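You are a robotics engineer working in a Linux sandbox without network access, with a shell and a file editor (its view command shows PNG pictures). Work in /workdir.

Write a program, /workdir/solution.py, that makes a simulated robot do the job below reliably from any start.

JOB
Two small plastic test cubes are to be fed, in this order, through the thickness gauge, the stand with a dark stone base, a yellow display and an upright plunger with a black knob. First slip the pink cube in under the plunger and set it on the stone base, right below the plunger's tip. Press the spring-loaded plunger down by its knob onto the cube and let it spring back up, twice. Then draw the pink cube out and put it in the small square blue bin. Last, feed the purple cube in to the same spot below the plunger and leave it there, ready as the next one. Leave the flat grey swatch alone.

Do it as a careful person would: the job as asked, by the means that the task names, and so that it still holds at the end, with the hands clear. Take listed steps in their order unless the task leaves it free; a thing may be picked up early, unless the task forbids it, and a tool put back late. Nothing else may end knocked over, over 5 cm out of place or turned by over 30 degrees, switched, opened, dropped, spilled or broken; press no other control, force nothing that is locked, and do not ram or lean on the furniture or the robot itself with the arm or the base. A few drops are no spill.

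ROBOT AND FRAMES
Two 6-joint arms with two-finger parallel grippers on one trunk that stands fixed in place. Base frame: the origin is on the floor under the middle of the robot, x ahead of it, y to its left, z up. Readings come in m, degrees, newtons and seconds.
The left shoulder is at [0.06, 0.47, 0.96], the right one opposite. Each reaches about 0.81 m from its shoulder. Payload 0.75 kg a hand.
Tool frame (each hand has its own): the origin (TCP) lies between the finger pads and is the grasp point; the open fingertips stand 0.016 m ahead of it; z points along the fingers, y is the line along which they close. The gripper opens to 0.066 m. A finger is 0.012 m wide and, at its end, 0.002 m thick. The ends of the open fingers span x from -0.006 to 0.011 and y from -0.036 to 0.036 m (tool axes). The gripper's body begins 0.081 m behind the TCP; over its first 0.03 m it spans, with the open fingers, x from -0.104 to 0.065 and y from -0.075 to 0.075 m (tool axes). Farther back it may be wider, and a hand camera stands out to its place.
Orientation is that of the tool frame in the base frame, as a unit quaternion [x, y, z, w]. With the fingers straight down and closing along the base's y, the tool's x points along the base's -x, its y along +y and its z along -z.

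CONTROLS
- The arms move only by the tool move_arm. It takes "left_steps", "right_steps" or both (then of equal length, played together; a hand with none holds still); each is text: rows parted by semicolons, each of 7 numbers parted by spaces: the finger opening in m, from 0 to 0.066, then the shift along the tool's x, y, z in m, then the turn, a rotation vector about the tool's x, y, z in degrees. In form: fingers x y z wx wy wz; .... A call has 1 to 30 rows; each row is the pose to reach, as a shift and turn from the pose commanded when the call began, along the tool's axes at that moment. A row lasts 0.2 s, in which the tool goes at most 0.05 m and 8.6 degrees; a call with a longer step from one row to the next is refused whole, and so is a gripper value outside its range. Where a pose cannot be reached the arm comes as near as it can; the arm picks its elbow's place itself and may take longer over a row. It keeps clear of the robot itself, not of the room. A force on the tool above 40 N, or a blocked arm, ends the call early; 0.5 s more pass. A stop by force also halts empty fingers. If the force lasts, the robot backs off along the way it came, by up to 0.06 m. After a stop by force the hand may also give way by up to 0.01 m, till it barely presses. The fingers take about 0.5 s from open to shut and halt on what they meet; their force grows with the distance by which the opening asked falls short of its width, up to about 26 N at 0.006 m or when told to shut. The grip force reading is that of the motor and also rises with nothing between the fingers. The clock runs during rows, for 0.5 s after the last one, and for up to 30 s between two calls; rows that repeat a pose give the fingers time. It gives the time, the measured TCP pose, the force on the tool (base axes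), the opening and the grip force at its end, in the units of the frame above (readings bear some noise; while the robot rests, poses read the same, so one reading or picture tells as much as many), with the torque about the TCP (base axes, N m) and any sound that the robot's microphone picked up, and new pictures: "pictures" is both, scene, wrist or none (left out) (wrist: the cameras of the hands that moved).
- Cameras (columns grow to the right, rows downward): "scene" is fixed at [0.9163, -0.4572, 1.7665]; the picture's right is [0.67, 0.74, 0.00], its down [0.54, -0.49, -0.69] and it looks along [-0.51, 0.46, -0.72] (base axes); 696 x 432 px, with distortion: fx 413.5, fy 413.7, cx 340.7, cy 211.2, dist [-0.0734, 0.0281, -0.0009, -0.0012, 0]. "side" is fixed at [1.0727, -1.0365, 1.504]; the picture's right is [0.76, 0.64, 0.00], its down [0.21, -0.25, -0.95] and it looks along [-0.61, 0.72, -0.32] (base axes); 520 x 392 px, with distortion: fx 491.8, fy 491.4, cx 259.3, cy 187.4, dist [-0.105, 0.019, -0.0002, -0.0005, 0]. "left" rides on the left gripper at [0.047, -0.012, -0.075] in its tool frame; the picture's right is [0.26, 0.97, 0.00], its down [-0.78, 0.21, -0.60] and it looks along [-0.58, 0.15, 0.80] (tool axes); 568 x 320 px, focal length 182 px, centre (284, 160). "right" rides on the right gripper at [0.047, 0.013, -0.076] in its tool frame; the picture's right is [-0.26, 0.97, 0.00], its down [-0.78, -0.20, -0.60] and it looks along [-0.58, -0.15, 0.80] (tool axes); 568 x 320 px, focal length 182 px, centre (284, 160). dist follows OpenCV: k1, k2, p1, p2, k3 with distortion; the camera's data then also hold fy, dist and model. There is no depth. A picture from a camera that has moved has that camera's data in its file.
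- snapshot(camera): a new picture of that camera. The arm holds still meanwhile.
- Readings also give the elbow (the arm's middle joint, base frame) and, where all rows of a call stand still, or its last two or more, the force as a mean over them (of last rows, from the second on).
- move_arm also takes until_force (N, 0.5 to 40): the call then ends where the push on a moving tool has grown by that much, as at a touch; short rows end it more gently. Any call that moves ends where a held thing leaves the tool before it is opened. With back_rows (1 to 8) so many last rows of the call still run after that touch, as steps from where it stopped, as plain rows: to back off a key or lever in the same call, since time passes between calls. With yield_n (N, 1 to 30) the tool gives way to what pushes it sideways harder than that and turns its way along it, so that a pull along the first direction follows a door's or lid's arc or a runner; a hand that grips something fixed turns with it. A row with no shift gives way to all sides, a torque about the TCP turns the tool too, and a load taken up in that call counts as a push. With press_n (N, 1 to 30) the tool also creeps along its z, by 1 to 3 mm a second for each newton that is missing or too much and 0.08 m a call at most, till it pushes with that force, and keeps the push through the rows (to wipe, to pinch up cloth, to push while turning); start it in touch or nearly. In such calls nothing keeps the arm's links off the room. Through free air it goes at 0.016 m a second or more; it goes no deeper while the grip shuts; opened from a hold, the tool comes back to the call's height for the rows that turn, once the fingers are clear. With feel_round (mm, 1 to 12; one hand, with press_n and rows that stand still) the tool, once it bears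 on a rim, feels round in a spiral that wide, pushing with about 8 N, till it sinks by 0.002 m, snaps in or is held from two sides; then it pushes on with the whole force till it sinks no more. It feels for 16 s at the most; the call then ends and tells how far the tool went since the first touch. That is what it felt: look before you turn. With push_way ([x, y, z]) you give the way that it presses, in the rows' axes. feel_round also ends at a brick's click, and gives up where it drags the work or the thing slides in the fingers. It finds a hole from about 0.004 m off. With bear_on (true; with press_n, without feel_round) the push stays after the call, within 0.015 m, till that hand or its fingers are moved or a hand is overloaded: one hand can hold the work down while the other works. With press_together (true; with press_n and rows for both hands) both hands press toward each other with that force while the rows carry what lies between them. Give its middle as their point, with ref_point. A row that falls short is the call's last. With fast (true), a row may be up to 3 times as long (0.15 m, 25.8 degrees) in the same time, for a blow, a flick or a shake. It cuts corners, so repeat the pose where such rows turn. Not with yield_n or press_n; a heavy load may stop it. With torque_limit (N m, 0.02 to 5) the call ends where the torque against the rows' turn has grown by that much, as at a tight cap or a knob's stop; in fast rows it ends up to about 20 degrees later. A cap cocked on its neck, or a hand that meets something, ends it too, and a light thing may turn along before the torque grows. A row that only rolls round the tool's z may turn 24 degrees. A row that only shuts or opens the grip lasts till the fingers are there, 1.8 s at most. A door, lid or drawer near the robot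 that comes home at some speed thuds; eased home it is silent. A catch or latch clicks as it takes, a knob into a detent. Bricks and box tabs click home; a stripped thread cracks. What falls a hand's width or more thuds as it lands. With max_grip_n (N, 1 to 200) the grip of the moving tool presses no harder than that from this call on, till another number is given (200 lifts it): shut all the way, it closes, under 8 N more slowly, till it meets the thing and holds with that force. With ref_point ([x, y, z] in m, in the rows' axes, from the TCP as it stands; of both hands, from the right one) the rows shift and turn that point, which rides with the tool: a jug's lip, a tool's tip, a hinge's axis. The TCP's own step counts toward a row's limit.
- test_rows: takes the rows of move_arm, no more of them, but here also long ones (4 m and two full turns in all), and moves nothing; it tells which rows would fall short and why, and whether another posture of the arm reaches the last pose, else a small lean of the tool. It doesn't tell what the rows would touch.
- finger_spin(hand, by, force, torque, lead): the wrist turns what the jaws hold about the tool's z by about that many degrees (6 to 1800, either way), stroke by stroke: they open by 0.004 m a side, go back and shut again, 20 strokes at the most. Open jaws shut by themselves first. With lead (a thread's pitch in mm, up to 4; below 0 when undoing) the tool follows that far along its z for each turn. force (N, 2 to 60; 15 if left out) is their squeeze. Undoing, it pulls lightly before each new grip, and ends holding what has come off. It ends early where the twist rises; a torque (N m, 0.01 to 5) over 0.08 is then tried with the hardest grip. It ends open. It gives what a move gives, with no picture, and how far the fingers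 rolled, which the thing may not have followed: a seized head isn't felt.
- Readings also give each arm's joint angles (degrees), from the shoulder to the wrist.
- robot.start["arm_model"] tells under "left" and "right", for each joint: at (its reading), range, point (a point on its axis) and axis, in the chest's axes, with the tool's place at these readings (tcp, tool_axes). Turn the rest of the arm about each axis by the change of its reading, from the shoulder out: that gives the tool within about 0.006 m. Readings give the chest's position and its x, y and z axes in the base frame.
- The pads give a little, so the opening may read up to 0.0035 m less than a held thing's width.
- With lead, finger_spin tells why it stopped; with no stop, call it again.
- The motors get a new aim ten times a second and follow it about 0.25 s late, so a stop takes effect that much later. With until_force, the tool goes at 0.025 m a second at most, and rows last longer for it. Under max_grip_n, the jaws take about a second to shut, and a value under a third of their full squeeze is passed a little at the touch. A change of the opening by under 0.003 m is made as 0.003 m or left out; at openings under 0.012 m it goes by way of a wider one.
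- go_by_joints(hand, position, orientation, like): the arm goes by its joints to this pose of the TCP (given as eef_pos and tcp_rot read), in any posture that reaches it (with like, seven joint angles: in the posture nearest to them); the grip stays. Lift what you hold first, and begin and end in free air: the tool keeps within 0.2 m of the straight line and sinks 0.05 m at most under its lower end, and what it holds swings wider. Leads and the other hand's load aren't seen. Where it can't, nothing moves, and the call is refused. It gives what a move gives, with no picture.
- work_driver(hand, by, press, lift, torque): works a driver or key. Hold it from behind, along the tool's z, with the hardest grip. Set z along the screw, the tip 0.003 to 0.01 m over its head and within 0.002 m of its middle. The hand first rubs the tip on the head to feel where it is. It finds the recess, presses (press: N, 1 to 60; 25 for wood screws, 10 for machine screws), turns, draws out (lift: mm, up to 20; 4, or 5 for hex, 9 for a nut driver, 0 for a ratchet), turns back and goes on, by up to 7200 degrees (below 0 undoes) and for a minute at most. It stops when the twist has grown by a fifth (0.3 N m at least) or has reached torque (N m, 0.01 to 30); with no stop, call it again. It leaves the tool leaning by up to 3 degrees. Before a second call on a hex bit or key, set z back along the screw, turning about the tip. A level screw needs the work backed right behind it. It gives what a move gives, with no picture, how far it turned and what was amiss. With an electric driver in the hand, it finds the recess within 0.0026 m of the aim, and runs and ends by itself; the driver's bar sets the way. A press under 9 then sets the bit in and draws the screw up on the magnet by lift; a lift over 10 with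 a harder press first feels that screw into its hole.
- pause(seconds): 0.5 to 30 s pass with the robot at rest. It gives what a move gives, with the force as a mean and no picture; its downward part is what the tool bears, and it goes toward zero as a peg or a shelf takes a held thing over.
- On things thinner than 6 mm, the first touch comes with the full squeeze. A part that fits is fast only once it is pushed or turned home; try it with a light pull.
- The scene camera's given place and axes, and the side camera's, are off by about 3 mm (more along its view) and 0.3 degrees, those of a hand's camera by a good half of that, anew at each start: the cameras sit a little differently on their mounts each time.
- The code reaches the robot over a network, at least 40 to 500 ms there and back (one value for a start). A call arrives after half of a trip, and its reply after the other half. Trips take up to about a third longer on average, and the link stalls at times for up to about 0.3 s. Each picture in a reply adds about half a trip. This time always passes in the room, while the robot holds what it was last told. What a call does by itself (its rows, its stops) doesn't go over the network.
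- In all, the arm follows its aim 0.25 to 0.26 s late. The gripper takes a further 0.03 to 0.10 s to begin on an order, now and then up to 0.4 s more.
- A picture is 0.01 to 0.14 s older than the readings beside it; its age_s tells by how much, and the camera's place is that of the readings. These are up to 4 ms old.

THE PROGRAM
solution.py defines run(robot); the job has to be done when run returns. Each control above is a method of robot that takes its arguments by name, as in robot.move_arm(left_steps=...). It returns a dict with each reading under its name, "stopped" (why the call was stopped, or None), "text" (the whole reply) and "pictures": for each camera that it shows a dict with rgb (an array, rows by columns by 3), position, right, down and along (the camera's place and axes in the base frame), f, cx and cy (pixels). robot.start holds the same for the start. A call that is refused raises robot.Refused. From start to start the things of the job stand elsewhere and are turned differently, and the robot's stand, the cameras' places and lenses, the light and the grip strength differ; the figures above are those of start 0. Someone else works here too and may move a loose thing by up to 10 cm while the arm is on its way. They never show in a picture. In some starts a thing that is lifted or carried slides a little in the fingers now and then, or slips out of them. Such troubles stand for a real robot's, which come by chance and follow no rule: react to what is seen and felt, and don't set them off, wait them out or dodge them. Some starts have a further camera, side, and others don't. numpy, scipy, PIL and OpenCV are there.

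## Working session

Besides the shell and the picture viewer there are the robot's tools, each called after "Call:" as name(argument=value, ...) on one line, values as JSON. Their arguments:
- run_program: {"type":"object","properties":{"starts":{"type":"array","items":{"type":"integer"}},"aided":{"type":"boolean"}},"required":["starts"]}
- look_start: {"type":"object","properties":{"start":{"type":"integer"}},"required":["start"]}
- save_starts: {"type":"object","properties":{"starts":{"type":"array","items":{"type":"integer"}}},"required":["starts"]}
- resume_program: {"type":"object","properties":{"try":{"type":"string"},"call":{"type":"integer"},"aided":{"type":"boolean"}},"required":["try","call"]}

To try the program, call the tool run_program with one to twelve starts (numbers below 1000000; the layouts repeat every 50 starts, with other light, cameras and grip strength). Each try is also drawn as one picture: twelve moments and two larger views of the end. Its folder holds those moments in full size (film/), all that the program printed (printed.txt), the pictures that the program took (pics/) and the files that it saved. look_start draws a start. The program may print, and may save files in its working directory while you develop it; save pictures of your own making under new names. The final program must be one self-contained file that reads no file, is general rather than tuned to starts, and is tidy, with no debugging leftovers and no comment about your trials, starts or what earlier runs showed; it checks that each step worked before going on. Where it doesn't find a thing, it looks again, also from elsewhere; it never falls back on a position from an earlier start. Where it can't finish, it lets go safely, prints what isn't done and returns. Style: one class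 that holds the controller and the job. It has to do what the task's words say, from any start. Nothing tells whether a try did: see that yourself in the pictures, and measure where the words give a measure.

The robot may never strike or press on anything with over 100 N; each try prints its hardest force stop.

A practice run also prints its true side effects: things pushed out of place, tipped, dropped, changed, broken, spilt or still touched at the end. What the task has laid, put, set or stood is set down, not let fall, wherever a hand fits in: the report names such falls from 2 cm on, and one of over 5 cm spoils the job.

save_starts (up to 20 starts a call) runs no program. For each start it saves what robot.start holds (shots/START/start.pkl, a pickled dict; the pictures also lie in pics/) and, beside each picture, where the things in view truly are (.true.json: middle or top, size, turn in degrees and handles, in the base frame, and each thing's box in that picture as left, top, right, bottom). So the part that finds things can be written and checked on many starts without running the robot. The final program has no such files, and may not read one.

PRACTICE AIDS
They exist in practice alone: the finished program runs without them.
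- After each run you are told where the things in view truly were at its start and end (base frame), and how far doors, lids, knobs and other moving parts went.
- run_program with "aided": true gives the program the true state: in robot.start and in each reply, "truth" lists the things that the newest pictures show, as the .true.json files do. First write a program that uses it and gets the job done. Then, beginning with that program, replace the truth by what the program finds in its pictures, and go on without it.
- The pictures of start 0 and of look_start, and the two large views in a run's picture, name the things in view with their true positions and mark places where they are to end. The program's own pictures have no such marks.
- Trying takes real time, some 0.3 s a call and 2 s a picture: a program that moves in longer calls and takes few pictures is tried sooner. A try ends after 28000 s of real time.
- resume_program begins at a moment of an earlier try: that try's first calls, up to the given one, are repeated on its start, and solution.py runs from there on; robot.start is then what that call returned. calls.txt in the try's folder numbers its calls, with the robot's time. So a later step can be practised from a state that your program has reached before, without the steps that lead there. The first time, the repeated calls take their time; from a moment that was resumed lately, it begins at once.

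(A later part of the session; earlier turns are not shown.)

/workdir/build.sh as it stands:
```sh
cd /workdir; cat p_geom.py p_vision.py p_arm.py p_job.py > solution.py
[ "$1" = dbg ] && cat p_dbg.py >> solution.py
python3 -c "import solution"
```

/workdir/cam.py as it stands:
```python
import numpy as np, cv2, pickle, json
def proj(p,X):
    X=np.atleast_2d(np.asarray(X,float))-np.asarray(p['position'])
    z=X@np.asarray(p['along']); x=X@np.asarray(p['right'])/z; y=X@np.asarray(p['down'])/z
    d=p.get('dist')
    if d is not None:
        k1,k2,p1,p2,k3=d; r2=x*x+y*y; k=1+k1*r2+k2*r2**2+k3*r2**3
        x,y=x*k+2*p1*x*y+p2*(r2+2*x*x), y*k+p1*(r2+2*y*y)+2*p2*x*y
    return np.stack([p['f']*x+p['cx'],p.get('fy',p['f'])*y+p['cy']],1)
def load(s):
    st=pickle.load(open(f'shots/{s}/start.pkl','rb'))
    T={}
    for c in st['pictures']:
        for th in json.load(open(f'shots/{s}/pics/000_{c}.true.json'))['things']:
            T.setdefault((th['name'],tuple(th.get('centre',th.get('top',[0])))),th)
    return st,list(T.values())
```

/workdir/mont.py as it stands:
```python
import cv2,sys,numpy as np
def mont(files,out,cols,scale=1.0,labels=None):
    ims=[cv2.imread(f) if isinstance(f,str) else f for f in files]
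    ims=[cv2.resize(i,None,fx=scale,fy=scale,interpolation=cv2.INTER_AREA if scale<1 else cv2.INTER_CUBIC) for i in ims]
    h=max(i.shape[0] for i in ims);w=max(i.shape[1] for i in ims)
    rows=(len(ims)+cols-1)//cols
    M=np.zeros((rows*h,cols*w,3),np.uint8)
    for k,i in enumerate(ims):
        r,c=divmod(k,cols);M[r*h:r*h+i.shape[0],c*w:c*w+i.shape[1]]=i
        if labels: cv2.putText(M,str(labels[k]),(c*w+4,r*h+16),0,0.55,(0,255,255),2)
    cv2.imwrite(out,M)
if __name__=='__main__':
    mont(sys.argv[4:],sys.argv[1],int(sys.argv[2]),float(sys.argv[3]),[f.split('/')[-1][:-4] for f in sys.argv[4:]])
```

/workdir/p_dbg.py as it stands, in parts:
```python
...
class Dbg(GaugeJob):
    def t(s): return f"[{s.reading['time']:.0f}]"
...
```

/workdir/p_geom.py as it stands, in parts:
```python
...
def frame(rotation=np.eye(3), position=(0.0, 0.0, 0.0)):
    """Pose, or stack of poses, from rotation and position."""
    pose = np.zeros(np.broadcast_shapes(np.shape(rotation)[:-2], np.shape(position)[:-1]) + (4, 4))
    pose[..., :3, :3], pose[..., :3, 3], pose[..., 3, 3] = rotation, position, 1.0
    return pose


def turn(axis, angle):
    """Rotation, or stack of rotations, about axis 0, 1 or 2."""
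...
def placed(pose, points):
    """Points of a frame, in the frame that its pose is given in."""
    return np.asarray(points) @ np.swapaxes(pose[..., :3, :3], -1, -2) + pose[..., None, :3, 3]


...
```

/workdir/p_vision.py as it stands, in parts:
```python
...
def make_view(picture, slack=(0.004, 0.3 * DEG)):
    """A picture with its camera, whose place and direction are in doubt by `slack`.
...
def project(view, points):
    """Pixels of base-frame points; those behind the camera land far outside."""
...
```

Call:
run_program(starts=[51,57,60,63,66,69,70,73])

```text
start 51: the program ran to its end; ended at 488 s after 322 calls; force stops 0; side effects: cube on the floor; picture: runs/015_start51/film.png
truly, at the start (base frame, m): calibration cube middle [0.362, -0.109, 0.87], turned 11.0 degrees; thickness gauge anvil top [0.469, 0.059, 0.891], turned -45.0 degrees; thickness gauge plunger middle [0.466, 0.056, 1.077], slid to -0.0 (shut 0.0, open 0.055); printed tray middle [0.65, 0.023, 0.882], turned 173.0 degrees; calibration cube middle [0.392, -0.048, 0.87], turned -113.0 degrees; cable clip middle [0.423, 0.541, 1.346], turned 8.0 degrees; filament dryer lid middle [0.48, 0.438, 1.008], turned to -0.0 degrees (shut 0.0, open 100.0); cable clip middle [0.425, 0.585, 1.346], turned 9.0 degrees; cable clip middle [0.471, 0.542, 1.346], turned -18.0 degrees; hardware cabinet clips drawer middle [0.45, 0.588, 1.353], slid to 0.0 (shut 0.0, open 0.129); calibration cube middle [0.531, 0.535, 1.349], turned 3.0 degrees; filament dryer middle [0.48, 0.44, 0.907], turned 0.0 degrees; dryer heat dial middle [0.398, 0.296, 0.9], turned to 0.0 degrees (shut 0.0, open 120.0); hardware cabinet belts drawer middle [0.45, 0.588, 1.425], slid to 0.0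 (shut 0.0, open 0.129); calibration cube middle [0.563, 0.537, 1.349], turned -6.0 degrees; filament dryer start button middle [0.468, 0.304, 0.905], slid to -0.0 (shut 0.0, open 0.005)
truly, at the end (base frame, m): thickness gauge anvil top [0.469, 0.059, 0.891], turned -45.0 degrees; thickness gauge plunger middle [0.466, 0.056, 1.077], slid to -0.0 (shut 0.0, open 0.055); printed tray middle [0.65, 0.023, 0.882], turned 173.0 degrees; calibration cube middle [0.392, -0.048, 0.87], turned -113.0 degrees; filament dryer lid middle [0.48, 0.438, 1.008], turned to -0.0 degrees (shut 0.0, open 100.0); cable clip middle [0.423, 0.541, 1.346], turned 8.0 degrees; dryer heat dial middle [0.398, 0.296, 0.9], turned to 0.0 degrees (shut 0.0, open 120.0); cable clip middle [0.471, 0.542, 1.346], turned -18.0 degrees; cable clip middle [0.425, 0.585, 1.346], turned 9.0 degrees; hardware cabinet clips drawer middle [0.45, 0.588, 1.353], slid to 0.0 (shut 0.0, open 0.129); filament dryer middle [0.48, 0.44, 0.907], turned 0.0 degrees; filament dryer start button middle [0.468, 0.304, 0.905], slid to -0.0 (shut 0.0, open 0.005); calibration cube middle [0.531, 0.535, 1.349], turned 3.0 degrees; calibration cube middle [0.563, 0.537, 1.349], turned -6.0 degrees; hardware cabinet belts drawer middle [0.45, 0.588, 1.425], slid to 0.0 (shut 0.0, open 0.129); shop rag middle [0.441, 0.205, 0.863], its own corners [[0.506, 0.14, 0.861], [0.507, 0.147, 0.862], [0.503, 0.146, 0.862], [0.496, 0.142, 0.863]], 26% lying open
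truly, parts that move: thickness gauge plunger slides from 0 (shut) to 55 (open) mm: -0 at the start, -0 to 35.6 on the way, -0 at the end; filament dryer lid turns from 0 (shut) to 100 (open) degrees: -0 at the start, -0 to -0 on the way, -0 at the end; hardware cabinet clips drawer slides from 0 (shut) to 129 (open) mm: 0 at the start, 0 to 0 on the way, 0 at the end; dryer heat dial turns from 0 (shut) to 120 (open) degrees: 0 at the start, 0 to 0 on the way, 0 at the end; hardware cabinet belts drawer slides from 0 (shut) to 129 (open) mm: 0 at the start, 0 to 0 on the way, 0 at the end; filament dryer start button slides from 0 (shut) to 5 (open) mm: -0 at the start, -0 to -0 on the way, -0 at the end; thickness gauge zero button slides from 0 (shut) to 5 (open) mm: -0 at the start, -0 to -0 on the way, -0 at the end; hardware cabinet cubes drawer slides from 0 (shut) to 129 (open) mm: 0 at the start, 0 to 0 on the way, 0 at the end
put the pink cube in the bin: the pink cube slipped out of the fingers
put the pink cube in the bin: the pink cube is nowhere to be seen
put the pink cube in the bin: the pink cube is nowhere to be seen
put the pink cube in the bin: the pink cube is nowhere to be seen
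put the pink cube in the bin: the pink cube is nowhere to be seen
put the pink cube in the bin: the pink cube is nowhere to be seen
put the pink cube in the bin: the pink cube is nowhere to be seen
not done: put the pink cube in the bin
not done: set the purple cube under the plunger

start 57: the program ran to its end; ended at 317 s after 182 calls; force stops 0; side effects: none; picture: runs/015_start57/film.png
truly, at the start (base frame, m): calibration cube middle [0.431, 0.193, 0.87], turned -145.0 degrees; thickness gauge anvil top [0.515, 0.134, 0.891], turned -90.0 degrees; thickness gauge plunger middle [0.511, 0.134, 1.077], slid to -0.0 (shut 0.0, open 0.055); printed tray middle [0.595, -0.034, 0.882], turned -35.0 degrees; calibration cube middle [0.396, 0.085, 0.87], turned 141.0 degrees; colour swatch middle [0.488, 0.29, 0.862], turned 45.0 degrees; dryer heat dial middle [0.632, 0.352, 0.9], turned to 0.0 degrees (shut 0.0, open 120.0)
truly, at the end (base frame, m): calibration cube middle [0.594, -0.032, 0.874], turned 117.0 degrees; thickness gauge anvil top [0.515, 0.134, 0.891], turned -90.0 degrees; thickness gauge plunger middle [0.511, 0.134, 1.077], slid to -0.0 (shut 0.0, open 0.055); printed tray middle [0.595, -0.034, 0.882], turned -35.0 degrees; calibration cube middle [0.518, 0.136, 0.901], turned 125.0 degrees; thickness gauge zero button middle [0.473, 0.134, 1.012], slid to -0.0 (shut 0.0, open 0.005); colour swatch middle [0.488, 0.29, 0.862], turned 45.0 degrees; thickness gauge middle [0.533, 0.134, 0.972], turned -90.0 degrees; dryer heat dial middle [0.632, 0.352, 0.9], turned to 0.0 degrees (shut 0.0, open 120.0)
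truly, parts that move: thickness gauge plunger slides from 0 (shut) to 55 (open) mm: -0 at the start, -0 to 35.7 on the way, -0 at the end; dryer heat dial turns from 0 (shut) to 120 (open) degrees: 0 at the start, 0 to 0 on the way, 0 at the end; filament dryer start button slides from 0 (shut) to 5 (open) mm: -0 at the start, -0 to -0 on the way, -0 at the end; filament dryer lid turns from 0 (shut) to 100 (open) degrees: -0 at the start, -0 to -0 on the way, -0 at the end; thickness gauge zero button slides from 0 (shut) to 5 (open) mm: -0 at the start, -0 to -0 on the way, -0 at the end
set the pink cube under the plunger: the pink cube slipped out of the fingers

start 60: the program ran to its end; ended at 270 s after 161 calls; force stops 0; side effects: none; picture: runs/015_start60/film.png
truly, at the start (base frame, m): calibration cube middle [0.361, -0.036, 0.87], turned -28.0 degrees; thickness gauge anvil top [0.469, 0.109, 0.891], turned -45.0 degrees; thickness gauge plunger middle [0.466, 0.106, 1.077], slid to -0.0 (shut 0.0, open 0.055); printed tray middle [0.594, -0.039, 0.882], turned -88.0 degrees; calibration cube middle [0.401, 0.003, 0.87], turned 116.0 degrees; filament dryer lid middle [0.48, 0.488, 1.008], turned to -0.0 degrees (shut 0.0, open 100.0); cable clip middle [0.423, 0.591, 1.346], turned 8.0 degrees; cable clip middle [0.471, 0.592, 1.346], turned -18.0 degrees; hardware cabinet clips drawer middle [0.45, 0.638, 1.353], slid to 0.0 (shut 0.0, open 0.129); dryer heat dial middle [0.398, 0.346, 0.9], turned to 0.0 degrees (shut 0.0, open 120.0); filament dryer middle [0.48, 0.49, 0.907], turned 0.0 degrees; calibration cube middle [0.531, 0.585, 1.349], turned 3.0 degrees; filament dryer start button middle [0.468, 0.354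, 0.905], slid to -0.0 (shut 0.0, open 0.005); calibration cube middle [0.563, 0.587, 1.349], turned -6.0 degrees; hardware cabinet belts drawer middle [0.45, 0.638, 1.425], slid to 0.0 (shut 0.0, open 0.129); hardware cabinet cubes drawer middle [0.565, 0.638, 1.353], slid to 0.0 (shut 0.0, open 0.129)
truly, at the end (base frame, m): calibration cube middle [0.574, -0.036, 0.874], turned -107.0 degrees; thickness gauge anvil top [0.469, 0.109, 0.891], turned -45.0 degrees; thickness gauge plunger middle [0.466, 0.106, 1.077], slid to -0.0 (shut 0.0, open 0.055); printed tray middle [0.594, -0.039, 0.882], turned -88.0 degrees; calibration cube middle [0.469, 0.108, 0.901], turned 85.0 degrees; filament dryer lid middle [0.48, 0.488, 1.008], turned to -0.0 degrees (shut 0.0, open 100.0); dryer heat dial middle [0.398, 0.346, 0.9], turned to 0.0 degrees (shut 0.0, open 120.0); cable clip middle [0.423, 0.591, 1.346], turned 8.0 degrees; filament dryer start button middle [0.468, 0.354, 0.905], slid to -0.0 (shut 0.0, open 0.005); cable clip middle [0.471, 0.592, 1.346], turned -18.0 degrees; filament dryer middle [0.48, 0.49, 0.907], turned 0.0 degrees; hardware cabinet clips drawer middle [0.45, 0.638, 1.353], slid to 0.0 (shut 0.0, open 0.129); calibration cube middle [0.531, 0.585, 1.349], turned 3.0 degrees; colour swatch middle [0.34, 0.2, 0.862], turned 90.0 degrees; shop rag middle [0.441, 0.255, 0.863], its own corners [[0.506, 0.19, 0.861], [0.507, 0.197, 0.862], [0.503, 0.196, 0.862], [0.496, 0.192, 0.863]], 26% lying open; thickness gauge zero button middle [0.439, 0.079, 1.012], slid to -0.0 (shut 0.0, open 0.005)
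truly, parts that move: thickness gauge plunger slides from 0 (shut) to 55 (open) mm: -0 at the start, -0 to 35.7 on the way, -0 at the end; filament dryer lid turns from 0 (shut) to 100 (open) degrees: -0 at the start, -0 to -0 on the way, -0 at the end; hardware cabinet clips drawer slides from 0 (shut) to 129 (open) mm: 0 at the start, 0 to 0 on the way, 0 at the end; dryer heat dial turns from 0 (shut) to 120 (open) degrees: 0 at the start, 0 to 0 on the way, 0 at the end; filament dryer start button slides from 0 (shut) to 5 (open) mm: -0 at the start, -0 to -0 on the way, -0 at the end; hardware cabinet belts drawer slides from 0 (shut) to 129 (open) mm: 0 at the start, 0 to 0 on the way, 0 at the end; hardware cabinet cubes drawer slides from 0 (shut) to 129 (open) mm: 0 at the start, 0 to 0 on the way, 0 at the end; thickness gauge zero button slides from 0 (shut) to 5 (open) mm: -0 at the start, -0 to -0 on the way, -0 at the end
set the pink cube under the plunger: the pink cube slipped out of the fingers

start 63: the program ran to its end; ended at 560 s after 295 calls; force stops 0; side effects: cube on the floor; cube was dropped, not set down; picture: runs/015_start63/film.png
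truly, at the start (base frame, m): calibration cube middle [0.415, 0.067, 0.87], turned -70.0 degrees; thickness gauge anvil top [0.515, -0.007, 0.891], turned -90.0 degrees; thickness gauge plunger middle [0.511, -0.007, 1.077], slid to -0.0 (shut 0.0, open 0.055); printed tray middle [0.625, -0.188, 0.882], turned 159.0 degrees; calibration cube middle [0.395, 0.016, 0.87], turned 172.0 degrees
truly, at the end (base frame, m): thickness gauge anvil top [0.515, -0.007, 0.891], turned -90.0 degrees; thickness gauge plunger middle [0.511, -0.007, 1.077], slid to -0.0 (shut 0.0, open 0.055); printed tray middle [0.625, -0.188, 0.882], turned 159.0 degrees; colour swatch middle [0.488, 0.148, 0.862], turned 45.0 degrees
truly, parts that move: thickness gauge plunger slides from 0 (shut) to 55 (open) mm: -0 at the start, -0 to 35.6 on the way, -0 at the end; thickness gauge zero button slides from 0 (shut) to 5 (open) mm: -0 at the start, -0 to -0 on the way, -0 at the end; dryer heat dial turns from 0 (shut) to 120 (open) degrees: 0 at the start, 0 to 0 on the way, 0 at the end; filament dryer start button slides from 0 (shut) to 5 (open) mm: -0 at the start, -0 to -0 on the way, -0 at the end; filament dryer lid turns from 0 (shut) to 100 (open) degrees: -0 at the start, -0 to -0 on the way, -0 at the end; ultrasonic timer dial turns from 0 (shut) to 60 (open) degrees: 0 at the start, 0 to 0 on the way, 0 at the end; ultrasonic cleaner start button slides from 0 (shut) to 5 (open) mm: -0 at the start, -0 to -0 on the way, -0 at the end
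set the purple cube under the plunger: the purple cube slipped out of the fingers
set the purple cube under the plunger: the purple cube is nowhere to be seen
set the purple cube under the plunger: the purple cube is nowhere to be seen
set the purple cube under the plunger: the purple cube is nowhere to be seen
set the purple cube under the plunger: the purple cube is nowhere to be seen
set the purple cube under the plunger: the purple cube is nowhere to be seen
set the purple cube under the plunger: the purple cube is nowhere to be seen
not done: set the purple cube under the plunger

start 66: the program ran to its end; ended at 520 s after 333 calls; force stops 0; side effects: cube on the floor; picture: runs/015_start66/film.png
truly, at the start (base frame, m): calibration cube middle [0.397, 0.056, 0.87], turned -21.0 degrees; thickness gauge anvil top [0.515, -0.007, 0.891], turned -90.0 degrees; thickness gauge plunger middle [0.511, -0.007, 1.077], slid to -0.0 (shut 0.0, open 0.055); printed tray middle [0.612, -0.197, 0.882], turned -131.0 degrees; calibration cube middle [0.424, -0.052, 0.87], turned -132.0 degrees
truly, at the end (base frame, m): thickness gauge anvil top [0.515, -0.007, 0.891], turned -90.0 degrees; thickness gauge plunger middle [0.511, -0.007, 1.077], slid to -0.0 (shut 0.0, open 0.055); printed tray middle [0.612, -0.197, 0.882], turned -131.0 degrees; calibration cube middle [0.424, -0.052, 0.87], turned -132.0 degrees; colour swatch middle [0.488, 0.148, 0.862], turned 45.0 degrees
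truly, parts that move: thickness gauge plunger slides from 0 (shut) to 55 (open) mm: -0 at the start, -0 to 35.6 on the way, -0 at the end; thickness gauge zero button slides from 0 (shut) to 5 (open) mm: -0 at the start, -0 to -0 on the way, -0 at the end; dryer heat dial turns from 0 (shut) to 120 (open) degrees: 0 at the start, 0 to 0 on the way, 0 at the end; filament dryer start button slides from 0 (shut) to 5 (open) mm: -0 at the start, -0 to -0 on the way, -0 at the end; filament dryer lid turns from 0 (shut) to 100 (open) degrees: -0 at the start, -0 to -0 on the way, -0 at the end; ultrasonic timer dial turns from 0 (shut) to 60 (open) degrees: 0 at the start, 0 to 0 on the way, 0 at the end
put the pink cube in the bin: the pink cube slipped out of the fingers
put the pink cube in the bin: the pink cube is nowhere to be seen
put the pink cube in the bin: the pink cube is nowhere to be seen
put the pink cube in the bin: the pink cube is nowhere to be seen
put the pink cube in the bin: the pink cube is nowhere to be seen
put the pink cube in the bin: the pink cube is nowhere to be seen
put the pink cube in the bin: the pink cube is nowhere to be seen
not done: put the pink cube in the bin
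not done: set the purple cube under the plunger

start 69: the program ran to its end; ended at 285 s after 156 calls; force stops 0; side effects: none; picture: runs/015_start69/film.png
truly, at the start (base frame, m): calibration cube middle [0.371, 0.028, 0.87], turned -31.0 degrees; thickness gauge anvil top [0.515, -0.007, 0.891], turned -90.0 degrees; thickness gauge plunger middle [0.511, -0.007, 1.077], slid to -0.0 (shut 0.0, open 0.055); printed tray middle [0.569, -0.245, 0.882], turned 23.0 degrees; calibration cube middle [0.345, -0.068, 0.87], turned -25.0 degrees
truly, at the end (base frame, m): calibration cube middle [0.567, -0.242, 0.874], turned 115.0 degrees; thickness gauge anvil top [0.515, -0.007, 0.891], turned -90.0 degrees; thickness gauge plunger middle [0.511, -0.007, 1.077], slid to -0.0 (shut 0.0, open 0.055); printed tray middle [0.569, -0.245, 0.882], turned 23.0 degrees; calibration cube middle [0.516, -0.007, 0.901], turned 1.0 degrees; colour swatch middle [0.488, 0.148, 0.862], turned 45.0 degrees
truly, parts that move: thickness gauge plunger slides from 0 (shut) to 55 (open) mm: -0 at the start, -0 to 35.6 on the way, -0 at the end; thickness gauge zero button slides from 0 (shut) to 5 (open) mm: -0 at the start, -0 to -0 on the way, -0 at the end; dryer heat dial turns from 0 (shut) to 120 (open) degrees: 0 at the start, 0 to 0 on the way, 0 at the end; filament dryer start button slides from 0 (shut) to 5 (open) mm: -0 at the start, -0 to -0 on the way, -0 at the end; filament dryer lid turns from 0 (shut) to 100 (open) degrees: -0 at the start, -0 to -0 on the way, -0 at the end; ultrasonic timer dial turns from 0 (shut) to 60 (open) degrees: 0 at the start, 0 to 0 on the way, 0 at the end

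start 70: the program ran to its end; ended at 223 s after 151 calls; force stops 0; side effects: none; picture: runs/015_start70/film.png
truly, at the start (base frame, m): calibration cube middle [0.377, -0.03, 0.87], turned 93.0 degrees; thickness gauge anvil top [0.515, -0.007, 0.891], turned -90.0 degrees; thickness gauge plunger middle [0.511, -0.007, 1.077], slid to -0.0 (shut 0.0, open 0.055); printed tray middle [0.605, -0.219, 0.882], turned -4.0 degrees; calibration cube middle [0.387, -0.11, 0.87], turned -140.0 degrees
truly, at the end (base frame, m): calibration cube middle [0.602, -0.219, 0.874], turned 88.0 degrees; thickness gauge anvil top [0.515, -0.007, 0.891], turned -90.0 degrees; thickness gauge plunger middle [0.511, -0.007, 1.077], slid to -0.0 (shut 0.0, open 0.055); printed tray middle [0.605, -0.22, 0.882], turned -4.0 degrees; calibration cube middle [0.515, -0.006, 0.901], turned 89.0 degrees
truly, parts that move: thickness gauge plunger slides from 0 (shut) to 55 (open) mm: -0 at the start, -0 to 35.6 on the way, -0 at the end; thickness gauge zero button slides from 0 (shut) to 5 (open) mm: -0 at the start, -0 to -0 on the way, -0 at the end; filament dryer start button slides from 0 (shut) to 5 (open) mm: -0 at the start, -0 to -0 on the way, -0 at the end; dryer heat dial turns from 0 (shut) to 120 (open) degrees: 0 at the start, 0 to 0 on the way, 0 at the end; filament dryer lid turns from 0 (shut) to 100 (open) degrees: -0 at the start, -0 to -0 on the way, -0 at the end; ultrasonic timer dial turns from 0 (shut) to 60 (open) degrees: 0 at the start, 0 to 0 on the way, 0 at the end; ultrasonic cleaner start button slides from 0 (shut) to 5 (open) mm: -0 at the start, -0 to -0 on the way, -0 at the end

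start 73: the program ran to its end; ended at 278 s after 169 calls; force stops 0; side effects: none; picture: runs/015_start73/film.png
truly, at the start (base frame, m): calibration cube middle [0.346, -0.01, 0.87], turned 158.0 degrees; thickness gauge anvil top [0.515, -0.007, 0.891], turned -90.0 degrees; thickness gauge plunger middle [0.511, -0.007, 1.077], slid to -0.0 (shut 0.0, open 0.055); printed tray middle [0.614, -0.235, 0.882], turned -157.0 degrees; calibration cube middle [0.332, -0.052, 0.87], turned 82.0 degrees
truly, at the end (base frame, m): calibration cube middle [0.609, -0.242, 0.874], turned -71.0 degrees; thickness gauge anvil top [0.515, -0.007, 0.891], turned -90.0 degrees; thickness gauge plunger middle [0.511, -0.007, 1.077], slid to -0.0 (shut 0.0, open 0.055); printed tray middle [0.614, -0.235, 0.882], turned -157.0 degrees; calibration cube middle [0.514, -0.007, 0.901], turned 91.0 degrees; colour swatch middle [0.488, 0.148, 0.862], turned 45.0 degrees
truly, parts that move: thickness gauge plunger slides from 0 (shut) to 55 (open) mm: -0 at the start, -0 to 35.6 on the way, -0 at the end; thickness gauge zero button slides from 0 (shut) to 5 (open) mm: -0 at the start, -0 to -0 on the way, -0 at the end; dryer heat dial turns from 0 (shut) to 120 (open) degrees: 0 at the start, 0 to 0 on the way, 0 at the end; filament dryer start button slides from 0 (shut) to 5 (open) mm: -0 at the start, -0 to -0 on the way, -0 at the end; filament dryer lid turns from 0 (shut) to 100 (open) degrees: -0 at the start, -0 to -0 on the way, -0 at the end; ultrasonic timer dial turns from 0 (shut) to 60 (open) degrees: 0 at the start, 0 to 0 on the way, 0 at the end; ultrasonic cleaner start button slides from 0 (shut) to 5 (open) mm: -0 at the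 start, -0 to -0 on the way, -0 at the end
set the pink cube under the plunger: the pink cube slipped out of the fingers
```

```bash
cd /workdir && sh build.sh dbg; grep -B1 -A1 "DROP" runs/015_*/dbg.txt | sed 's/^runs.015_//; s/.dbg.txt//' | cut -c1-210; python3 - <<'E'
import pickle,cv2,numpy as np,solution as S
from mont import mont
from cam import load
ims=[]
for s in (1,13,7,47):
    st,T=load(s); v=S.make_view(st['pictures']['scene']); A=[t for t in T if 'anvil' in t['name']][0]; g=S.frame(S.turn(2,np.radians(A['yaw']+90)),[*A['top'][:2],.86])
    xs=np.linspace(-.3,.3,400); X,Y=np.meshgrid(xs,-xs); P=S.placed(g,np.c_[X.ravel(),Y.ravel(),0*X.ravel()]); px=S.project(v,P).reshape(400,400,2).astype('f4')
    im=cv2.remap(v.rgb,px,None,cv2.INTER_CUBIC).clip(0,255).astype('u1')[:,:,::-1].copy()
    for k in range(-3,4): cv2.line(im,(int(200+k*66.5),0),(int(200+k*66.5),400),(255,255,255),1); cv2.line(im,(0,int(200+k*66.5)),(400,int(200+k*66.5)),(255,255,255),1)
    ims.append(im)
cv2.imwrite('w/a.png',np.vstack([np.hstack(ims[:2]),np.hstack(ims[2:])]))
E
```

```text
start51-[135] travel right [592, -44, 940] az 50 pitch 24 q [35, 39, 77, 97, 14, -103]
start51:## DROP pink [421, -58, 933]
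start51-## put the pink cube in the bin: the pink cube slipped out of the fingers
--
start57-[39] travel left [408, 139, 932] az -5 pitch 22 q [-63, 18, 119, 98, 52, -133]
start57:## DROP pink [414, 208, 920]
start57-## set the pink cube under the plunger: the pink cube slipped out of the fingers
--
start60-[36] travel left [382, 70, 932] az 25 pitch 20 q [-72, 41, 78, 69, 87, -120]
start60:## DROP pink [379, 62, 922]
start60-## set the pink cube under the plunger: the pink cube slipped out of the fingers
--
start63-[236] travel right [405, -8, 931] az -0 pitch 24 q [71, 38, 82, -77, 62, 112]
start63:## DROP purple [378, -38, 931]
start63-## set the purple cube under the plunger: the purple cube slipped out of the fingers
--
start66-[161] travel right [573, -243, 946] az 42 pitch 60 q [20, 25, 82, 15, 46, -31]
start66:## DROP pink [491, -236, 928]
start66-## put the pink cube in the bin: the pink cube slipped out of the fingers
--
start73-[30] travel left [411, -4, 931] az 1 pitch 22 q [-71, 41, 78, 78, 64, -112]
start73:## DROP pink [411, 15, 932]
start73-## set the pink cube under the plunger: the pink cube slipped out of the fingers
```

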